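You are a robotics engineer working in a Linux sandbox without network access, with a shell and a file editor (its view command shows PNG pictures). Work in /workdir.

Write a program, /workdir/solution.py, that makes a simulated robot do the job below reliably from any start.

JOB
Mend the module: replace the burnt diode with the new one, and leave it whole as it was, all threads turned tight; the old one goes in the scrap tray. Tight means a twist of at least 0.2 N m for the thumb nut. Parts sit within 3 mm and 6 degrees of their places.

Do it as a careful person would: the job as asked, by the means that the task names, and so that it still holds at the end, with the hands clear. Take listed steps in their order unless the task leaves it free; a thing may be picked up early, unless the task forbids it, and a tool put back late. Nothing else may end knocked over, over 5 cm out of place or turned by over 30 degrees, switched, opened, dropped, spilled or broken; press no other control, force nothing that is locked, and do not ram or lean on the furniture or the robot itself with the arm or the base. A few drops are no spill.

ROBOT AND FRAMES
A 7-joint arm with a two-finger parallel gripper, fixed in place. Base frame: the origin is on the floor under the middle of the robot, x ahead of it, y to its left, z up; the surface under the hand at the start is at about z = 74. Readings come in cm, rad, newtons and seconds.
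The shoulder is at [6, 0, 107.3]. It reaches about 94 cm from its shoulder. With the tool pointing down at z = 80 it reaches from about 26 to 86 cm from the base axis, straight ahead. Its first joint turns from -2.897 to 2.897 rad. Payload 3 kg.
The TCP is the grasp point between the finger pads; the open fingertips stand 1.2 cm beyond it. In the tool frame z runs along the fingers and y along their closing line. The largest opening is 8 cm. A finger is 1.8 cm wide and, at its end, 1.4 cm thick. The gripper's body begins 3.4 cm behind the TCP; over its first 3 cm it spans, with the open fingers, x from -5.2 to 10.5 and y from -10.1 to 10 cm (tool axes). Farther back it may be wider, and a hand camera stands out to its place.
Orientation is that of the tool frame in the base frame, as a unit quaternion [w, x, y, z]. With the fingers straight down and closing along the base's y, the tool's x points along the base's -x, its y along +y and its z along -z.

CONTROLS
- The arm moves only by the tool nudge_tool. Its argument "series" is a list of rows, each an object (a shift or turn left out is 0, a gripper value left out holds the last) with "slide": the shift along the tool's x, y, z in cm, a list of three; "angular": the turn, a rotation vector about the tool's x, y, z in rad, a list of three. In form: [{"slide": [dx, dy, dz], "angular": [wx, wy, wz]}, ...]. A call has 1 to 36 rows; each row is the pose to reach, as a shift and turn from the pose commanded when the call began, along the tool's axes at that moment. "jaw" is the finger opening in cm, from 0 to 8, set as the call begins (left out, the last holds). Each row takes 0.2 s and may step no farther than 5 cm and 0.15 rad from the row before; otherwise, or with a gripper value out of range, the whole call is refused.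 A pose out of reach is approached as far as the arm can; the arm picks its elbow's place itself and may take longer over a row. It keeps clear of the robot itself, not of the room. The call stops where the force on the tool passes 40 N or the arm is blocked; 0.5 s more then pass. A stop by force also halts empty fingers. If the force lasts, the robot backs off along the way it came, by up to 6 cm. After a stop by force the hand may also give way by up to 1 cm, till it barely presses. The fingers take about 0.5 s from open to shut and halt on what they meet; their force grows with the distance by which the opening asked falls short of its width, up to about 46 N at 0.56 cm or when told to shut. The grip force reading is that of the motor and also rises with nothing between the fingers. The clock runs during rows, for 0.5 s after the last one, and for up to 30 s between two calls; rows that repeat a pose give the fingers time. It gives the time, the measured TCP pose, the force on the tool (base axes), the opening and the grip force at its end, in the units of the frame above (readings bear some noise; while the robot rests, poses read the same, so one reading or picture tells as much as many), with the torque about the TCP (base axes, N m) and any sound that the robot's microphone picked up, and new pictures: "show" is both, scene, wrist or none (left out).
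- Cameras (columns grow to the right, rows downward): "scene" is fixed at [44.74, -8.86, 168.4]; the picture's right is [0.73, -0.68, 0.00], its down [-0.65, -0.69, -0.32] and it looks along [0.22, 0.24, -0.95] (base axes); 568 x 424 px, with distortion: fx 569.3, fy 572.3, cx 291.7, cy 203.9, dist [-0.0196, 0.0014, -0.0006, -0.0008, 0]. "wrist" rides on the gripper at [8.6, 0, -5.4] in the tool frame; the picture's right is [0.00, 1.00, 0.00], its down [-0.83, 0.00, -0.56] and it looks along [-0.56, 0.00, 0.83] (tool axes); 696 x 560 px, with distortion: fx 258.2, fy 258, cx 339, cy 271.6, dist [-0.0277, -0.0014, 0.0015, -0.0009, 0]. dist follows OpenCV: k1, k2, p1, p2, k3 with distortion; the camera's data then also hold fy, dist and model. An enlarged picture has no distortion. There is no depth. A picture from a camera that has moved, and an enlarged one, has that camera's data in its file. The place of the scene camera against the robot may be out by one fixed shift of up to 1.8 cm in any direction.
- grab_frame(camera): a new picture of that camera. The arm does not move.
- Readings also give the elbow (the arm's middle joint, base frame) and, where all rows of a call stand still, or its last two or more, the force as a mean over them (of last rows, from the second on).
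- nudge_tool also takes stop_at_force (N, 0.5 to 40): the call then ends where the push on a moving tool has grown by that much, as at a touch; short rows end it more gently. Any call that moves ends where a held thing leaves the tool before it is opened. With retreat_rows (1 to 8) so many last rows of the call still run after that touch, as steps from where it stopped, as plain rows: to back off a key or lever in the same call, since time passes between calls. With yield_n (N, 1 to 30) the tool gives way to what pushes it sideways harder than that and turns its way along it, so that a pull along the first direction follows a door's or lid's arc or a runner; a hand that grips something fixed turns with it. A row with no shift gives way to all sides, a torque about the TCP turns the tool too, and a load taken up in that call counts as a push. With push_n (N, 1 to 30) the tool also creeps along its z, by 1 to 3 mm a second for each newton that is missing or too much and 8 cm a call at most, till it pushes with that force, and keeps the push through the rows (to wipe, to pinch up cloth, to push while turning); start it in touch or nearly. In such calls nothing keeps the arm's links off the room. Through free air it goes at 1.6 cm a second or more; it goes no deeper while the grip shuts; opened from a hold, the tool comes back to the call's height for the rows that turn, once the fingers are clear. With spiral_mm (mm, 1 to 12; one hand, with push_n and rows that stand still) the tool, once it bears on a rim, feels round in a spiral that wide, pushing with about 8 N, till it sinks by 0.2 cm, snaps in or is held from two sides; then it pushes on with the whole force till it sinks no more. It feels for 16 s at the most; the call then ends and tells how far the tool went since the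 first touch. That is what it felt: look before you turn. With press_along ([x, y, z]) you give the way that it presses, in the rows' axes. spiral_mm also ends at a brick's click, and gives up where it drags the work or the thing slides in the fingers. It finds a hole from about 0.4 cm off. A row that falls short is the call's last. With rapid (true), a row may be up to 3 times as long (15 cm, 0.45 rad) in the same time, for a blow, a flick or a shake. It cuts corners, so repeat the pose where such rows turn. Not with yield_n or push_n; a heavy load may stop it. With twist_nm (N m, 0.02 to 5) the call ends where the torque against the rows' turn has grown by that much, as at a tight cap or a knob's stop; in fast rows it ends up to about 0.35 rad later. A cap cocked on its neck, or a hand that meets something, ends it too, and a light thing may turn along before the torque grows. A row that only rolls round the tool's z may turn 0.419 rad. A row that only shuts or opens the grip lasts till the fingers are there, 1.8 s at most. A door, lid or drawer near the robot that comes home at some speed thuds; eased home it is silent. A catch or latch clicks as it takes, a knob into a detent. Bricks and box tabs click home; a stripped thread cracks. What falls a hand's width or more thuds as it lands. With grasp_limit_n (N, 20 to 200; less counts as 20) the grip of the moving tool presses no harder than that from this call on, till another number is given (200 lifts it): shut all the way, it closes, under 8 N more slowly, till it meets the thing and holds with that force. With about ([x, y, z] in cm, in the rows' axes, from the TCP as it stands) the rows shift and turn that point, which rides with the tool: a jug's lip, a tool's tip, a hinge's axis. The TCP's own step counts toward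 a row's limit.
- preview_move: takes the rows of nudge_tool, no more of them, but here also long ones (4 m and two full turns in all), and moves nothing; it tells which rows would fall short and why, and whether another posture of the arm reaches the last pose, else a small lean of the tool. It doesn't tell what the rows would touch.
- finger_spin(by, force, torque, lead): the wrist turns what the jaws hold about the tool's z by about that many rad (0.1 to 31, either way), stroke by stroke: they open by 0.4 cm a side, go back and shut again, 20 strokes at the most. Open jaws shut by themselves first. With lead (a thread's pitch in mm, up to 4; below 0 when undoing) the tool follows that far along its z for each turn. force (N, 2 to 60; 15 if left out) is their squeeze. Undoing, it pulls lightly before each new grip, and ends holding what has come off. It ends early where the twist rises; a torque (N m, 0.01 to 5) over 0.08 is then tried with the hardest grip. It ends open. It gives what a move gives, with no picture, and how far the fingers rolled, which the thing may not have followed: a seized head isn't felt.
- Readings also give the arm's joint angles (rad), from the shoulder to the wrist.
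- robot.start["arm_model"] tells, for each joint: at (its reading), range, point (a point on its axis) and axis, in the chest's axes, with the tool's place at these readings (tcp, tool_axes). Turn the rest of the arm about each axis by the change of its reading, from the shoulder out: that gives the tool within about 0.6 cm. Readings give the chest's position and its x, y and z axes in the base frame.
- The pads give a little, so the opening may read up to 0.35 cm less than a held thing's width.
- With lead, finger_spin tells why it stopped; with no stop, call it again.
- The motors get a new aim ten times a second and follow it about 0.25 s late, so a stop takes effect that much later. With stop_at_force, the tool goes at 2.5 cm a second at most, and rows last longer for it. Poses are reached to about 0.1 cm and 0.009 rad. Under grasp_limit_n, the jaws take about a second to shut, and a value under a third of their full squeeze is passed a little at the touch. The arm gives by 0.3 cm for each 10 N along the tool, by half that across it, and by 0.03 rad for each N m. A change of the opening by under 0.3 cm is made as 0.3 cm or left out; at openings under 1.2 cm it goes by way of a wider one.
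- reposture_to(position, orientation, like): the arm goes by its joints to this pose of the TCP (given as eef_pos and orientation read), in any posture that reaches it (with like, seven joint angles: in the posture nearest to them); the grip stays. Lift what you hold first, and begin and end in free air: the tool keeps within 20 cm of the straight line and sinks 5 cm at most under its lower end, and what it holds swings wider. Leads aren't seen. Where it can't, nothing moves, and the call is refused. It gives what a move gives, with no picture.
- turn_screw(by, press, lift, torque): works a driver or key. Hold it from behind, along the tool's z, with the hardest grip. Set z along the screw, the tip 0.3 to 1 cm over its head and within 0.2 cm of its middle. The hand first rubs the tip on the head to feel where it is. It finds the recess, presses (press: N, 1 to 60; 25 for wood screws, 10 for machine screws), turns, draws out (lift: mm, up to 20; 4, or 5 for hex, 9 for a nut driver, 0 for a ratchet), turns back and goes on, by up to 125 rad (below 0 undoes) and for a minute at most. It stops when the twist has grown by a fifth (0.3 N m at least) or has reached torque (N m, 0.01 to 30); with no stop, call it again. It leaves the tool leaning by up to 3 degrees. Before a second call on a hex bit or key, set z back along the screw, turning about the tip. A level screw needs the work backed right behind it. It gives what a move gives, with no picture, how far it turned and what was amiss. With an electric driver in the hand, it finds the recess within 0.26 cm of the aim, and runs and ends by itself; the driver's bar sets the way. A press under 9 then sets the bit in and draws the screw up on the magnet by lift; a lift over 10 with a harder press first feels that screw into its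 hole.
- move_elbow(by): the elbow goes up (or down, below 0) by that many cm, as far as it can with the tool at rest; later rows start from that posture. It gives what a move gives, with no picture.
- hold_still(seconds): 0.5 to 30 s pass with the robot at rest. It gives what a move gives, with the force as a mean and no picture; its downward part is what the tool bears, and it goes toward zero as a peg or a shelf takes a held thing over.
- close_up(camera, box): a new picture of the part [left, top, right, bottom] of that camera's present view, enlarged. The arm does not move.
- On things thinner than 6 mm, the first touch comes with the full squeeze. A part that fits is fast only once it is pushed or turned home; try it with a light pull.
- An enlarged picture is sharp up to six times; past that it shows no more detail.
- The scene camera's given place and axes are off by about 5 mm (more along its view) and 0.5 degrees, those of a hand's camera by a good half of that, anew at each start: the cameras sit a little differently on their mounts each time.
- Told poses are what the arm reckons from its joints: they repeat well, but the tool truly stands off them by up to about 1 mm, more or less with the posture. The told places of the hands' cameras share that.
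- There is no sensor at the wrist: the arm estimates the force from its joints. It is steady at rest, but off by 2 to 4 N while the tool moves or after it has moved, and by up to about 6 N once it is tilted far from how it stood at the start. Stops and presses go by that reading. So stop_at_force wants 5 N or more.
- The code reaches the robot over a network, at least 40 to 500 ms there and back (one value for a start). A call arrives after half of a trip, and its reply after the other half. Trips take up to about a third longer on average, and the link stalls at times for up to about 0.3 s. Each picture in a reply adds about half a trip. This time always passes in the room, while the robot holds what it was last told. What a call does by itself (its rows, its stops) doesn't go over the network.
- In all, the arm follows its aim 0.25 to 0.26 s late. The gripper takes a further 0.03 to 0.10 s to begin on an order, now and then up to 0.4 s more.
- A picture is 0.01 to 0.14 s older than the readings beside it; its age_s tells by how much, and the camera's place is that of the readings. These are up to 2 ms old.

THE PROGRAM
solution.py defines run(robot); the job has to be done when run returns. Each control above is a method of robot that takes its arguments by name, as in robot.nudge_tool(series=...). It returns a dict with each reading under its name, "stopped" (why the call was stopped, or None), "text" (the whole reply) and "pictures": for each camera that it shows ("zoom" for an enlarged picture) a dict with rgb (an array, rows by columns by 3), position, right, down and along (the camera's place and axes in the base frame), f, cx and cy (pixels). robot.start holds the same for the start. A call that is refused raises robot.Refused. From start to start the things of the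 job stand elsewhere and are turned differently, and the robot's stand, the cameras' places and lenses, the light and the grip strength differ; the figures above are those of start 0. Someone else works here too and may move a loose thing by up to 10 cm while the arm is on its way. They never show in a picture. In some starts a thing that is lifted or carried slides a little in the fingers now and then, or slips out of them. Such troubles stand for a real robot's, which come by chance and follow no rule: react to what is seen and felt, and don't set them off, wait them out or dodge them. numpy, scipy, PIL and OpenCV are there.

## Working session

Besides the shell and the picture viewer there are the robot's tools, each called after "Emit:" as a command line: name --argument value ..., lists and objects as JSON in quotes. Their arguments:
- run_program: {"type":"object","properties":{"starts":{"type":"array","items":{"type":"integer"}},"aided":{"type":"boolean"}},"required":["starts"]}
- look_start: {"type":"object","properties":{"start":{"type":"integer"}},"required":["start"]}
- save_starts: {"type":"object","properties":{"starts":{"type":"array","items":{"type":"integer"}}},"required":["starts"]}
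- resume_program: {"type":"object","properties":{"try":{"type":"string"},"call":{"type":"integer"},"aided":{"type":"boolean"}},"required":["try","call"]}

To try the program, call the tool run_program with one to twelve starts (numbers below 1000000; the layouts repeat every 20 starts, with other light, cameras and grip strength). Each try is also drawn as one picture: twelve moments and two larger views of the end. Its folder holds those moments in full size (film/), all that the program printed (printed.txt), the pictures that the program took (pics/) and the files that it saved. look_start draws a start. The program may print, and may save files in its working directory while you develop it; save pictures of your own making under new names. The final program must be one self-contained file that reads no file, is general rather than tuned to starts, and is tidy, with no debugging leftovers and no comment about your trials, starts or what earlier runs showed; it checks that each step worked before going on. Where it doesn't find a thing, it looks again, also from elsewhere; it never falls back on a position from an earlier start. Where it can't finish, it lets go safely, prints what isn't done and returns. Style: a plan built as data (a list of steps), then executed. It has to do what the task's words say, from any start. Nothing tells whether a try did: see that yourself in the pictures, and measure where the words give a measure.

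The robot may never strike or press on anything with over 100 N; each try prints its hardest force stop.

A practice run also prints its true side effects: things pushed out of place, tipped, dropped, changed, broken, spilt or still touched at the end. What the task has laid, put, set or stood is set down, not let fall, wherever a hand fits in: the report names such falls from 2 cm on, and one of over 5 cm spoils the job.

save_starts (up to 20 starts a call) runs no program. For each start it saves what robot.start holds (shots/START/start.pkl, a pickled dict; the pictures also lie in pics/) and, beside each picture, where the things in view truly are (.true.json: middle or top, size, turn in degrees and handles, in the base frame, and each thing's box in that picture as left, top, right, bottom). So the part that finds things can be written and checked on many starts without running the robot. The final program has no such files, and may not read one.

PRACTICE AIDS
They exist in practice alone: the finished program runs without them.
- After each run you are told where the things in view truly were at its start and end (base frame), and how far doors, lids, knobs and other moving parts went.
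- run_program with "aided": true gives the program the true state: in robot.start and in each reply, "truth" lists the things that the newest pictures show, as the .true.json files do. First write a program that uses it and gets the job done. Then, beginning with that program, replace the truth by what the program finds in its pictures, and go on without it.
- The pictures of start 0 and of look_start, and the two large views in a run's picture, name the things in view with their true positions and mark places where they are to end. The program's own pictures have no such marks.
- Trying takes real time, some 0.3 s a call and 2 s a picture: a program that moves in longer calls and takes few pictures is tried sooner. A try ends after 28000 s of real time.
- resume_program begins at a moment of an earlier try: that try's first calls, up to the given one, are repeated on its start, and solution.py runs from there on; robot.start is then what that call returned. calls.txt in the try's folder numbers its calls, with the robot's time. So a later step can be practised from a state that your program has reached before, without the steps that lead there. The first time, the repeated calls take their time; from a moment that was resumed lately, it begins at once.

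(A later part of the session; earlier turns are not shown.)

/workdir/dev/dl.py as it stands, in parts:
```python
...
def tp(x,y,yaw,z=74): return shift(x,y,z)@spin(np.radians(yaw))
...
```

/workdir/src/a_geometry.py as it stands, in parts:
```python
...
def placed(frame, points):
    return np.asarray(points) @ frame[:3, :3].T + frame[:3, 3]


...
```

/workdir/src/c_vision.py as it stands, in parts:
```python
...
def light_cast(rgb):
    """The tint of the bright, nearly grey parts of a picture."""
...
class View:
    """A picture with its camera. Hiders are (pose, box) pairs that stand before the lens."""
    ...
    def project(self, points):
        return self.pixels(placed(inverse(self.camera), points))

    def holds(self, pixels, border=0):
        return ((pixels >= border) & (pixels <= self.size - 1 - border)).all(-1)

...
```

Emit:
run_program --starts '[0,3,9,11,13,21,22,28]' --aided true

```text
start 0: the program ran to its end; ended at 127 s after 24 calls; force stops 0; side effects: none; picture: runs/008_start0/film.png
truly, at the start (base frame, cm): upturned module middle [63.1, 10.0, 77.1], turned -84.0 degrees; diode box lid middle [63.1, 10.0, 77.8], turned -84.0 degrees; diode middle [70.5, 41.1, 75.3], turned -135.0 degrees; thumb nut middle [62.6, 14.9, 80.1], turned -84.0 degrees; thumb nut middle [63.7, 5.0, 80.1], turned -84.0 degrees; scrap tray top [63.8, -17.2, 74.4], turned -90.0 degrees; scrap tray middle [63.8, -17.2, 75.4], turned -90.0 degrees
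truly, at the end (base frame, cm): upturned module middle [63.1, 9.9, 77.1], turned -84.0 degrees; diode box lid middle [63.1, 9.9, 77.8], turned -84.0 degrees; diode middle [70.5, 41.1, 75.3], turned -135.0 degrees; thumb nut middle [62.5, 14.9, 80.1], turned -119.0 degrees; thumb nut middle [63.7, 5.0, 80.1], turned -116.0 degrees; scrap tray top [63.8, -17.2, 74.4], turned -90.0 degrees; diode holder middle [65.8, 32.8, 74.8], turned -90.0 degrees; leaflet middle [93.7, 8.8, 87.3], turned -92.0 degrees; scrap tray middle [63.8, -17.2, 75.4], turned -90.0 degrees
loose | [] 81.04 Tz -0.08 t 10.3 [63.0, 10.0] -84.0 [(0.0, 80.1), (-95.0, 80.2)]
spin 50 0.45 | ['fingers rolled: 4.974\nstrokes: 3\nstopped: the twist at the wrist rose to the torque asked for'] 80.95 Tz -0.09 t 29.2 [63.1, 10.0] -84.0 [(0.0, 80.1), (-32.0, 80.1)]
loose | [] 80.94 Tz -0.09 t 40.9 [63.1, 10.0] -84.0 [(86.0, 80.2), (-32.0, 80.1)]
spin 50 0.3 | ['fingers rolled: 1.501\nstrokes: 3\nstopped: the twist at the wrist rose to the torque asked for'] 80.9 Tz -0.08 t 56.2 [63.1, 10.0] -84.0 [(-23.0, 80.1), (-32.0, 80.1)]
spin 50 0.45 | ['fingers rolled: 0.384\nstrokes: 2\nstopped: the twist at the wrist rose to the torque asked for'] 80.91 Tz -0.17 t 69.5 [63.1, 10.0] -84.0 [(-29.0, 80.1), (-32.0, 80.1)]
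spin 60 0.7 | ['fingers rolled: 3.997\nstrokes: 4'] 80.92 Tz -0.1 t 99.8 [63.2, 10.0] -84.0 [(-35.0, 80.1), (-32.0, 80.1)]
spin 60 1.5 | ['fingers rolled: 1.1\nstrokes: 3\nstopped: it turns too hard, or the strokes slip, at about 0.89 N m'] 80.92 Tz -0.2 t 124.3 [63.1, 9.9] -84.0 [(-35.0, 80.1), (-32.0, 80.1)]

start 3: the program ran to its end; ended at 122 s after 24 calls; force stops 0; side effects: none; picture: runs/008_start3/film.png
truly, at the start (base frame, cm): upturned module middle [38.8, 43.2, 77.1], turned -45.0 degrees; diode box lid middle [38.8, 43.2, 77.8], turned -45.0 degrees; diode middle [29.7, 72.5, 75.3], turned 159.0 degrees; thumb nut middle [35.2, 46.7, 80.1], turned -45.0 degrees; thumb nut middle [42.3, 39.7, 80.1], turned -45.0 degrees; scrap tray top [60.8, 29.4, 74.4], turned -45.0 degrees; scrap tray middle [60.8, 29.4, 75.4], turned -45.0 degrees
truly, at the end (base frame, cm): upturned module middle [38.7, 42.9, 77.1], turned -45.0 degrees; diode box lid middle [38.7, 42.9, 77.8], turned -45.0 degrees; diode middle [29.7, 72.5, 75.3], turned 159.0 degrees; thumb nut middle [35.2, 46.4, 80.1], turned -79.0 degrees; thumb nut middle [42.3, 39.3, 80.1], turned -75.0 degrees; scrap tray top [60.8, 29.4, 74.4], turned -45.0 degrees; diode holder middle [26.8, 66.2, 74.8], turned -45.0 degrees; scrap tray middle [60.8, 29.4, 75.4], turned -45.0 degrees; leaflet middle [65.5, 68.4, 87.3], turned -49.0 degrees
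loose | [] 80.96 Tz -0.13 t 12.7 [38.7, 43.1] -45.0 [(0.0, 80.1), (-91.0, 80.2)]
spin 50 0.45 | ['fingers rolled: 4.974\nstrokes: 3\nstopped: the twist at the wrist rose to the torque asked for'] 80.9 Tz -0.14 t 32.1 [38.8, 43.0] -45.0 [(0.0, 80.1), (-30.0, 80.1)]
loose | [] 81.02 Tz -0.09 t 41.9 [38.7, 43.0] -44.0 [(86.0, 80.2), (-31.0, 80.1)]
spin 50 0.3 | ['fingers rolled: 1.798\nstrokes: 3\nstopped: the twist at the wrist rose to the torque asked for'] 81.01 Tz -0.06 t 57.6 [38.8, 42.9] -44.0 [(-23.0, 80.1), (-31.0, 80.1)]
spin 50 0.45 | ['fingers rolled: 0.908\nstrokes: 2\nstopped: the twist at the wrist rose to the torque asked for'] 81.02 Tz -0.2 t 73.6 [38.8, 42.9] -44.0 [(-32.0, 80.1), (-31.0, 80.1)]
spin 60 0.7 | ['fingers rolled: 1.745\nstrokes: 3\nstopped: the twist at the wrist rose to the torque asked for'] 81.0 Tz -0.08 t 100.3 [38.7, 42.9] -44.0 [(-33.0, 80.1), (-31.0, 80.1)]
spin 60 1.5 | ['fingers rolled: 3.997\nstrokes: 3'] 80.97 Tz -0.15 t 119.8 [38.7, 42.9] -45.0 [(-34.0, 80.1), (-30.0, 80.1)]

start 9: the program ran to its end; ended at 126 s after 24 calls; force stops 0; side effects: none; picture: runs/008_start9/film.png
truly, at the start (base frame, cm): upturned module middle [41.7, 47.3, 77.1], turned -41.0 degrees; diode box lid middle [41.7, 47.3, 77.8], turned -41.0 degrees; diode middle [26.2, 61.3, 75.3], turned -100.0 degrees; thumb nut middle [37.9, 50.6, 80.1], turned -41.0 degrees; thumb nut middle [45.5, 44.0, 80.1], turned -41.0 degrees; scrap tray top [64.3, 33.0, 74.4], turned -45.0 degrees; scrap tray middle [64.3, 33.0, 75.4], turned -45.0 degrees
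truly, at the end (base frame, cm): upturned module middle [41.7, 47.2, 77.1], turned -40.0 degrees; diode box lid middle [41.7, 47.2, 77.8], turned -40.0 degrees; diode middle [26.2, 61.3, 75.3], turned -100.0 degrees; thumb nut middle [37.9, 50.4, 80.1], turned -76.0 degrees; thumb nut middle [45.6, 43.9, 80.1], turned -72.0 degrees; scrap tray top [64.3, 33.0, 74.4], turned -45.0 degrees; diode holder middle [30.4, 69.7, 74.8], turned -45.0 degrees; leaflet middle [64.2, 69.3, 87.3], turned -64.0 degrees; scrap tray middle [64.3, 33.0, 75.4], turned -45.0 degrees
loose | [] 80.95 Tz 0.06 t 11.1 [41.6, 47.3] -41.0 [(0.0, 80.1), (-95.0, 80.2)]
spin 50 0.45 | ['fingers rolled: 5.079\nstrokes: 3\nstopped: the twist at the wrist rose to the torque asked for'] 80.94 Tz -0.07 t 31.1 [41.7, 47.2] -41.0 [(0.0, 80.1), (-32.0, 80.1)]
loose | [] 80.95 Tz 0.12 t 45.4 [41.7, 47.2] -41.0 [(87.0, 80.2), (-32.0, 80.1)]
spin 50 0.3 | ['fingers rolled: 1.501\nstrokes: 3\nstopped: the twist at the wrist rose to the torque asked for'] 80.91 Tz 0.12 t 61.6 [41.8, 47.2] -40.0 [(-24.0, 80.1), (-32.0, 80.1)]
spin 50 0.45 | ['fingers rolled: 0.908\nstrokes: 2\nstopped: the twist at the wrist rose to the torque asked for'] 80.93 Tz -0.01 t 78.0 [41.8, 47.2] -40.0 [(-34.0, 80.1), (-32.0, 80.1)]
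spin 60 0.7 | ['fingers rolled: 1.745\nstrokes: 3\nstopped: the twist at the wrist rose to the torque asked for'] 80.93 Tz -0.01 t 104.5 [41.8, 47.2] -40.0 [(-35.0, 80.1), (-32.0, 80.1)]
spin 60 1.5 | ['fingers rolled: 3.997\nstrokes: 3'] 80.94 Tz 0.04 t 123.5 [41.7, 47.2] -40.0 [(-36.0, 80.1), (-32.0, 80.1)]

start 11: the program ran to its end; ended at 165 s after 22 calls; force stops 0; side effects: none; picture: runs/008_start11/film.png
truly, at the start (base frame, cm): upturned module middle [22.9, 55.3, 77.1], turned -47.0 degrees; diode box lid middle [22.9, 55.3, 77.8], turned -47.0 degrees; diode middle [6.4, 67.4, 75.3], turned 141.0 degrees; thumb nut middle [19.5, 58.9, 80.1], turned -47.0 degrees; thumb nut middle [26.3, 51.6, 80.1], turned -47.0 degrees; scrap tray top [43.1, 40.0, 74.4], turned -45.0 degrees; diode holder middle [9.2, 76.8, 74.8], turned -45.0 degrees
truly, at the end (base frame, cm): upturned module middle [22.8, 55.1, 77.1], turned -49.0 degrees; diode box lid middle [22.8, 55.1, 77.8], turned -49.0 degrees; diode middle [6.4, 67.4, 75.3], turned 141.0 degrees; thumb nut middle [19.5, 58.9, 80.1], turned -85.0 degrees; thumb nut middle [26.1, 51.4, 80.1], turned -81.0 degrees; scrap tray top [43.1, 40.0, 74.4], turned -45.0 degrees; diode holder middle [9.2, 76.8, 74.8], turned -45.0 degrees; leaflet middle [43.4, 76.5, 87.3], turned -51.0 degrees; scrap tray middle [43.1, 40.0, 75.4], turned -45.0 degrees
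loose | [] 81.0 Tz -0.16 t 10.4 [22.9, 55.3] -47.0 [(0.0, 80.1), (-104.0, 80.2)]
spin 50 0.45 | ['fingers rolled: 5.934\nstrokes: 5\nstopped: the twist at the wrist rose to the torque asked for'] 81.04 Tz -0.07 t 40.7 [22.9, 55.3] -47.0 [(0.0, 80.1), (-32.0, 80.1)]
loose | [] 80.99 Tz 0.07 t 52.0 [22.8, 55.3] -47.0 [(86.0, 80.2), (-32.0, 80.1)]
spin 50 0.3 | ['fingers rolled: 1.501\nstrokes: 3\nstopped: the twist at the wrist rose to the torque asked for'] 80.99 Tz 0.01 t 68.1 [22.9, 55.2] -47.0 [(-23.0, 80.1), (-32.0, 80.1)]
spin 50 0.45 | ['fingers rolled: 2.566\nstrokes: 6\nstopped: the twist at the wrist rose to the torque asked for'] 81.06 Tz 0.13 t 112.4 [22.8, 55.2] -47.0 [(-34.0, 80.1), (-32.0, 80.1)]
spin 60 0.7 | ['fingers rolled: 3.997\nstrokes: 2'] 80.98 Tz 0.09 t 134.0 [22.8, 55.1] -48.0 [(-34.0, 80.1), (-32.0, 80.1)]
spin 60 1.5 | ['fingers rolled: 3.997\nstrokes: 3'] 81.1 Tz -0.04 t 162.0 [22.8, 55.1] -49.0 [(-36.0, 80.1), (-32.0, 80.1)]

start 13: the program ran to its end; ended at 116 s after 22 calls; force stops 0; side effects: none; picture: runs/008_start13/film.png
truly, at the start (base frame, cm): upturned module middle [35.3, 49.5, 77.1], turned -48.0 degrees; diode box lid middle [35.3, 49.5, 77.8], turned -48.0 degrees; diode middle [18.6, 74.7, 75.3], turned -13.0 degrees; thumb nut middle [32.0, 53.2, 80.1], turned -48.0 degrees; thumb nut middle [38.7, 45.7, 80.1], turned -48.0 degrees; scrap tray top [57.3, 33.0, 74.4], turned -45.0 degrees; scrap tray middle [57.3, 33.0, 75.4], turned -45.0 degrees; leaflet middle [45.3, 75.2, 87.3], turned -44.0 degrees
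truly, at the end (base frame, cm): upturned module middle [35.1, 49.2, 77.1], turned -49.0 degrees; diode box lid middle [35.1, 49.2, 77.8], turned -49.0 degrees; diode middle [18.6, 74.7, 75.3], turned -13.0 degrees; thumb nut middle [31.8, 53.0, 80.1], turned -83.0 degrees; thumb nut middle [38.4, 45.5, 80.1], turned -79.0 degrees; scrap tray top [57.3, 33.0, 74.4], turned -45.0 degrees; diode holder middle [23.3, 69.7, 74.8], turned -45.0 degrees; leaflet middle [45.3, 75.2, 87.3], turned -44.0 degrees; scrap tray middle [57.3, 33.0, 75.4], turned -45.0 degrees
loose | [] 80.95 Tz 0.12 t 9.2 [35.3, 49.4] -48.0 [(0.0, 80.1), (-96.0, 80.2)]
spin 50 0.45 | ['fingers rolled: 4.974\nstrokes: 3\nstopped: the twist at the wrist rose to the torque asked for'] 80.93 Tz 0.1 t 28.4 [35.3, 49.4] -48.0 [(0.0, 80.1), (-31.0, 80.1)]
loose | [] 81.0 Tz 0.09 t 38.0 [35.3, 49.3] -48.0 [(84.0, 80.2), (-31.0, 80.1)]
spin 50 0.3 | ['fingers rolled: 1.518\nstrokes: 3\nstopped: the twist at the wrist rose to the torque asked for'] 81.03 Tz 0.01 t 53.1 [35.3, 49.3] -48.0 [(-27.0, 80.1), (-31.0, 80.1)]
spin 50 0.45 | ['fingers rolled: 0.367\nstrokes: 2\nstopped: the twist at the wrist rose to the torque asked for'] 81.02 Tz -0.01 t 65.3 [35.3, 49.3] -48.0 [(-32.0, 80.1), (-31.0, 80.1)]
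spin 60 0.7 | ['fingers rolled: 3.997\nstrokes: 2'] 81.07 Tz 0.03 t 85.7 [35.2, 49.3] -49.0 [(-33.0, 80.1), (-30.0, 80.1)]
spin 60 1.5 | ['fingers rolled: 3.997\nstrokes: 3'] 81.07 Tz 0.03 t 113.6 [35.1, 49.2] -49.0 [(-34.0, 80.1), (-30.0, 80.1)]

start 21: the program ran to its end; ended at 121 s after 23 calls; force stops 0; side effects: none; picture: runs/008_start21/film.png
truly, at the start (base frame, cm): upturned module middle [33.3, 59.3, 77.1], turned -43.0 degrees; diode box lid middle [33.3, 59.3, 77.8], turned -43.0 degrees; diode middle [0.9, 63.3, 75.3], turned -71.0 degrees; thumb nut middle [29.7, 62.7, 80.1], turned -43.0 degrees; thumb nut middle [36.9, 55.8, 80.1], turned -43.0 degrees; scrap tray top [50.2, 40.0, 74.4], turned -45.0 degrees
truly, at the end (base frame, cm): upturned module middle [33.2, 59.3, 77.1], turned -44.0 degrees; diode box lid middle [33.2, 59.3, 77.8], turned -44.0 degrees; diode middle [0.9, 63.3, 75.3], turned -71.0 degrees; thumb nut middle [29.6, 62.8, 80.1], turned -80.0 degrees; thumb nut middle [36.8, 55.9, 80.1], turned -72.0 degrees; diode holder middle [16.3, 76.8, 74.8], turned -45.0 degrees; leaflet middle [47.6, 80.4, 87.3], turned -41.0 degrees; scrap tray middle [50.2, 40.0, 75.4], turned -45.0 degrees
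loose | [] 81.01 Tz 0.07 t 12.9 [33.2, 59.3] -44.0 [(0.0, 80.1), (-96.0, 80.2)]
spin 50 0.45 | ['fingers rolled: 4.974\nstrokes: 3\nstopped: the twist at the wrist rose to the torque asked for'] 80.92 Tz 0.02 t 32.2 [33.2, 59.3] -44.0 [(0.0, 80.1), (-28.0, 80.1)]
loose | [] 81.0 Tz 0.07 t 42.2 [33.1, 59.4] -44.0 [(77.0, 80.2), (-28.0, 80.1)]
spin 50 0.3 | ['fingers rolled: 1.449\nstrokes: 3\nstopped: the twist at the wrist rose to the torque asked for'] 81.0 Tz 0.04 t 57.1 [33.1, 59.4] -44.0 [(-24.0, 80.1), (-28.0, 80.1)]
spin 50 0.45 | ['fingers rolled: 0.035\nstrokes: 2\nstopped: the twist at the wrist rose to the torque asked for'] 80.99 Tz 0.01 t 77.5 [33.1, 59.4] -44.0 [(-30.0, 80.1), (-28.0, 80.1)]
spin 60 0.7 | ['fingers rolled: 3.997\nstrokes: 3'] 81.0 Tz 0.09 t 98.7 [33.1, 59.4] -44.0 [(-35.0, 80.1), (-28.0, 80.1)]
spin 60 1.5 | ['fingers rolled: 3.997\nstrokes: 3'] 81.04 Tz 0.06 t 118.1 [33.2, 59.3] -44.0 [(-36.0, 80.1), (-28.0, 80.1)]

start 22: the program ran to its end; ended at 130 s after 24 calls; force stops 0; side effects: none; picture: runs/008_start22/film.png
truly, at the start (base frame, cm): upturned module middle [36.6, 55.3, 77.1], turned -49.0 degrees; diode box lid middle [36.6, 55.3, 77.8], turned -49.0 degrees; diode middle [17.4, 71.7, 75.3], turned -33.0 degrees; thumb nut middle [33.3, 59.0, 80.1], turned -49.0 degrees; thumb nut middle [39.9, 51.5, 80.1], turned -49.0 degrees; scrap tray top [57.3, 40.0, 74.4], turned -45.0 degrees
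truly, at the end (base frame, cm): upturned module middle [36.0, 55.0, 77.1], turned -52.0 degrees; diode box lid middle [36.0, 55.0, 77.8], turned -52.0 degrees; diode middle [17.4, 71.7, 75.3], turned -33.0 degrees; thumb nut middle [32.9, 58.9, 80.1], turned -88.0 degrees; thumb nut middle [39.1, 51.0, 80.1], turned -82.0 degrees; scrap tray top [57.3, 40.0, 74.4], turned -45.0 degrees; diode holder middle [23.3, 76.8, 74.8], turned -45.0 degrees; scrap tray middle [57.3, 40.0, 75.4], turned -45.0 degrees; leaflet middle [64.1, 72.4, 87.3], turned -59.0 degrees
loose | [] 81.0 Tz -0.02 t 11.1 [36.3, 55.3] -49.0 [(0.0, 80.1), (-96.0, 80.2)]
spin 50 0.45 | ['fingers rolled: 5.079\nstrokes: 3\nstopped: the twist at the wrist rose to the torque asked for'] 81.03 Tz -0.11 t 30.2 [36.3, 55.3] -49.0 [(0.0, 80.1), (-31.0, 80.1)]
loose | [] 80.95 Tz -0.02 t 43.7 [36.2, 55.3] -49.0 [(78.0, 80.2), (-31.0, 80.1)]
spin 50 0.3 | ['fingers rolled: 1.501\nstrokes: 3\nstopped: the twist at the wrist rose to the torque asked for'] 80.91 Tz 0.2 t 59.4 [36.2, 55.3] -49.0 [(-25.0, 80.1), (-31.0, 80.1)]
spin 50 0.45 | ['fingers rolled: 0.908\nstrokes: 2\nstopped: the twist at the wrist rose to the torque asked for'] 80.92 Tz -0.02 t 75.4 [36.2, 55.2] -49.0 [(-32.0, 80.1), (-31.0, 80.1)]
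spin 60 0.7 | ['fingers rolled: 3.997\nstrokes: 3'] 80.96 Tz 0.13 t 98.0 [36.0, 55.2] -50.0 [(-34.0, 80.1), (-31.0, 80.1)]
spin 60 1.5 | ['fingers rolled: 3.997\nstrokes: 3'] 81.06 Tz 0.12 t 126.6 [36.0, 55.0] -52.0 [(-36.0, 80.1), (-30.0, 80.1)]

start 28: the program ran to its end; ended at 144 s after 24 calls; force stops 0; side effects: none; picture: runs/008_start28/film.png
truly, at the start (base frame, cm): upturned module middle [31.2, 49.5, 77.1], turned -52.0 degrees; diode box lid middle [31.2, 49.5, 77.8], turned -52.0 degrees; diode middle [37.6, 68.7, 75.3], turned 134.0 degrees; thumb nut middle [28.1, 53.4, 80.1], turned -52.0 degrees; thumb nut middle [34.3, 45.5, 80.1], turned -52.0 degrees; scrap tray top [53.7, 36.5, 74.4], turned -45.0 degrees
truly, at the end (base frame, cm): upturned module middle [31.1, 49.3, 77.1], turned -52.0 degrees; diode box lid middle [31.1, 49.3, 77.8], turned -52.0 degrees; diode middle [37.6, 68.7, 75.3], turned 134.0 degrees; thumb nut middle [28.1, 53.3, 80.1], turned -88.0 degrees; thumb nut middle [34.2, 45.4, 80.1], turned -86.0 degrees; scrap tray top [53.7, 36.5, 74.4], turned -45.0 degrees; diode holder middle [19.8, 73.3, 74.8], turned -45.0 degrees; scrap tray middle [53.7, 36.5, 75.4], turned -45.0 degrees; leaflet middle [63.4, 72.4, 87.3], turned -41.0 degrees
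loose | [] 80.92 Tz -0.13 t 12.3 [31.2, 49.5] -52.0 [(0.0, 80.1), (-98.0, 80.2)]
spin 50 0.45 | ['fingers rolled: 5.463\nstrokes: 4\nstopped: the twist at the wrist rose to the torque asked for'] 80.88 Tz -0.12 t 39.1 [31.3, 49.5] -52.0 [(0.0, 80.1), (-33.0, 80.1)]
loose | [] 80.92 Tz -0.1 t 51.8 [31.2, 49.5] -52.0 [(82.0, 80.2), (-33.0, 80.1)]
spin 50 0.3 | ['fingers rolled: 1.501\nstrokes: 3\nstopped: the twist at the wrist rose to the torque asked for'] 80.92 Tz 0.03 t 66.9 [31.2, 49.5] -52.0 [(-24.0, 80.1), (-33.0, 80.1)]
spin 50 0.45 | ['fingers rolled: 0.908\nstrokes: 2\nstopped: the twist at the wrist rose to the torque asked for'] 80.94 Tz -0.13 t 82.4 [31.2, 49.4] -52.0 [(-32.0, 80.1), (-33.0, 80.1)]
spin 60 0.7 | ['fingers rolled: 3.229\nstrokes: 4\nstopped: the twist at the wrist rose to the torque asked for'] 80.92 Tz -0.1 t 113.7 [31.2, 49.4] -52.0 [(-34.0, 80.1), (-33.0, 80.1)]
spin 60 1.5 | ['fingers rolled: 3.997\nstrokes: 5'] 80.92 Tz -0.06 t 142.0 [31.1, 49.3] -52.0 [(-36.0, 80.1), (-34.0, 80.1)]
```

```bash
cd /workdir/dev && cat > v4.py <<'E'
from dl import *
for s in range(20):
    d=pickle.load(open(f'../shots/{s}/start.pkl','rb'))
    out=f'{s:2d}'
    for cam in ('scene','wrist'):
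        p=d['pictures'][cam]
        tr={t['name']:t for t in json.load(open(f'../shots/{s}/pics/000_scene.true.json'))['things'] if 'centre' in t}
        m=tr['upturned module']; M=tp(*m['centre'][:2],m['yaw'])
        v=View(p); c=light_cast(p['rgb'])
        def at(P,r=1):
            q=v.project(placed(M,P)); q=q[v.holds(q,3)]
            if not len(q): return np.zeros(3,int)
            return np.median([v.rgb[int(b),int(a)] for a,b in q],0).astype(int)
        out+=f" | {cam} cast {c.round(2)} sheet {at([(u,w,.6) for u in(-12,-10,10,12) for w in (-5,0,5)])} lid {at([(u,w,5.4) for u in(-2.8,2.8) for w in (-1,0,1)])} table {at([(u,w,0) for u in(-20,20) for w in (-12,-10,12)])}"
    print(out)
E
python v4.py
```

```text
 0 | scene cast [1.07 1.   0.92] sheet [180 168 155] lid [56 51 47] table [131 101  70] | wrist cast [0.99 1.   0.97] sheet [196 194 183] lid [47 47 45] table [147 127  92]
 1 | scene cast [0.99 1.   0.97] sheet [151 155 149] lid [40 40 38] table [110  89  66] | wrist cast [1.01 1.   0.98] sheet [147 147 141] lid [33 32 32] table [106  87  63]
 2 | scene cast [0.99 1.   1.02] sheet [214 217 219] lid [69 70 72] table [156 132 104] | wrist cast [0.99 1.   1.02] sheet [234 230 225] lid [55 55 57] table [178 145 108]
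 3 | scene cast [1.03 1.   0.97] sheet [181 175 169] lid [65 62 62] table [115  91  72] | wrist cast [0.99 1.   0.99] sheet [181 185 182] lid [45 44 43] table [121 100  78]
 4 | scene cast [0.99 1.   0.96] sheet [187 189 182] lid [57 57 57] table [135 111  83] | wrist cast [0.98 1.   1.01] sheet [198 198 192] lid [47 48 47] table [145 117  90]
 5 | scene cast [1.03 1.   0.92] sheet [165 163 151] lid [47 46 44] table [115  92  65] | wrist cast [0.96 1.   0.98] sheet [175 180 170] lid [42 41 39] table [128 109  83]
 6 | scene cast [0.97 1.   1.01] sheet [175 180 183] lid [59 61 63] table [125 106  82] | wrist cast [0.97 1.   1.05] sheet [52 55 59] lid [54 55 59] table [158 133 104]
 7 | scene cast [1.05 1.   0.91] sheet [190 181 164] lid [57 55 50] table [132 104  72] | wrist cast [1.03 1.   0.93] sheet [186 180 165] lid [40 39 37] table [139 110  75]
 8 | scene cast [0.98 1.   0.97] sheet [194 197 188] lid [169 147  63] table [150 136 101] | wrist cast [1.06 1.   0.92] sheet [223 210 193] lid [69 64 60] table [167 130  89]
 9 | scene cast [1.02 1.   0.98] sheet [187 185 181] lid [65 65 65] table [124  99  75] | wrist cast [0.99 1.   1.  ] sheet [164 168 167] lid [41 43 44] table [123 102  80]
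10 | scene cast [1.04 1.   1.  ] sheet [226 216 211] lid [74 70 70] table [162 129  98] | wrist cast [0.97 1.   1.03] sheet [210 215 216] lid [43 45 46] table [154 135 106]
11 | scene cast [1.12 1.   0.92] sheet [226 202 185] lid [133 104  65] table [163 118  85] | wrist cast [1.   1.   0.97] sheet [193 191 181] lid [47 48 46] table [138 111  82]
12 | scene cast [1.   1.   0.94] sheet [173 172 160] lid [61 58 56] table [118  99  71] | wrist cast [1.03 1.   0.94] sheet [182 175 159] lid [47 44 38] table [131 101  72]
13 | scene cast [1.02 1.   0.95] sheet [165 160 152] lid [50 48 47] table [120  95  68] | wrist cast [1.06 1.   0.91] sheet [175 168 153] lid [49 46 42] table [124  98  68]
14 | scene cast [1.03 1.   0.97] sheet [182 179 175] lid [58 56 58] table [139 111  85] | wrist cast [1.05 1.   0.97] sheet [222 213 204] lid [59 56 55] table [168 130  97]
15 | scene cast [1.03 1.   0.9 ] sheet [172 167 152] lid [49 46 40] table [128 102  69] | wrist cast [1.05 1.   0.91] sheet [197 190 172] lid [0 0 0] table [153 119  83]
16 | scene cast [1.04 1.   0.95] sheet [176 171 164] lid [44 42 41] table [132 103  75] | wrist cast [1. 1. 1.] sheet [161 159 157] lid [39 39 39] table [117  96  74]
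17 | scene cast [1.   1.   0.97] sheet [215 218 212] lid [79 76 76] table [162 137 104] | wrist cast [0.98 1.   1.01] sheet [204 208 210] lid [0 0 0] table [145 125  97]
18 | scene cast [0.98 1.   1.06] sheet [191 195 203] lid [63 64 70] table [137 115  91] | wrist cast [0.95 1.   1.07] sheet [189 198 206] lid [44 45 50] table [140 119  98]
19 | scene cast [1.01 1.   0.93] sheet [163 161 150] lid [49 48 47] table [118  96  68] | wrist cast [0.99 1.   0.94] sheet [136 136 127] lid [31 31 29] table [101  82  58]
```

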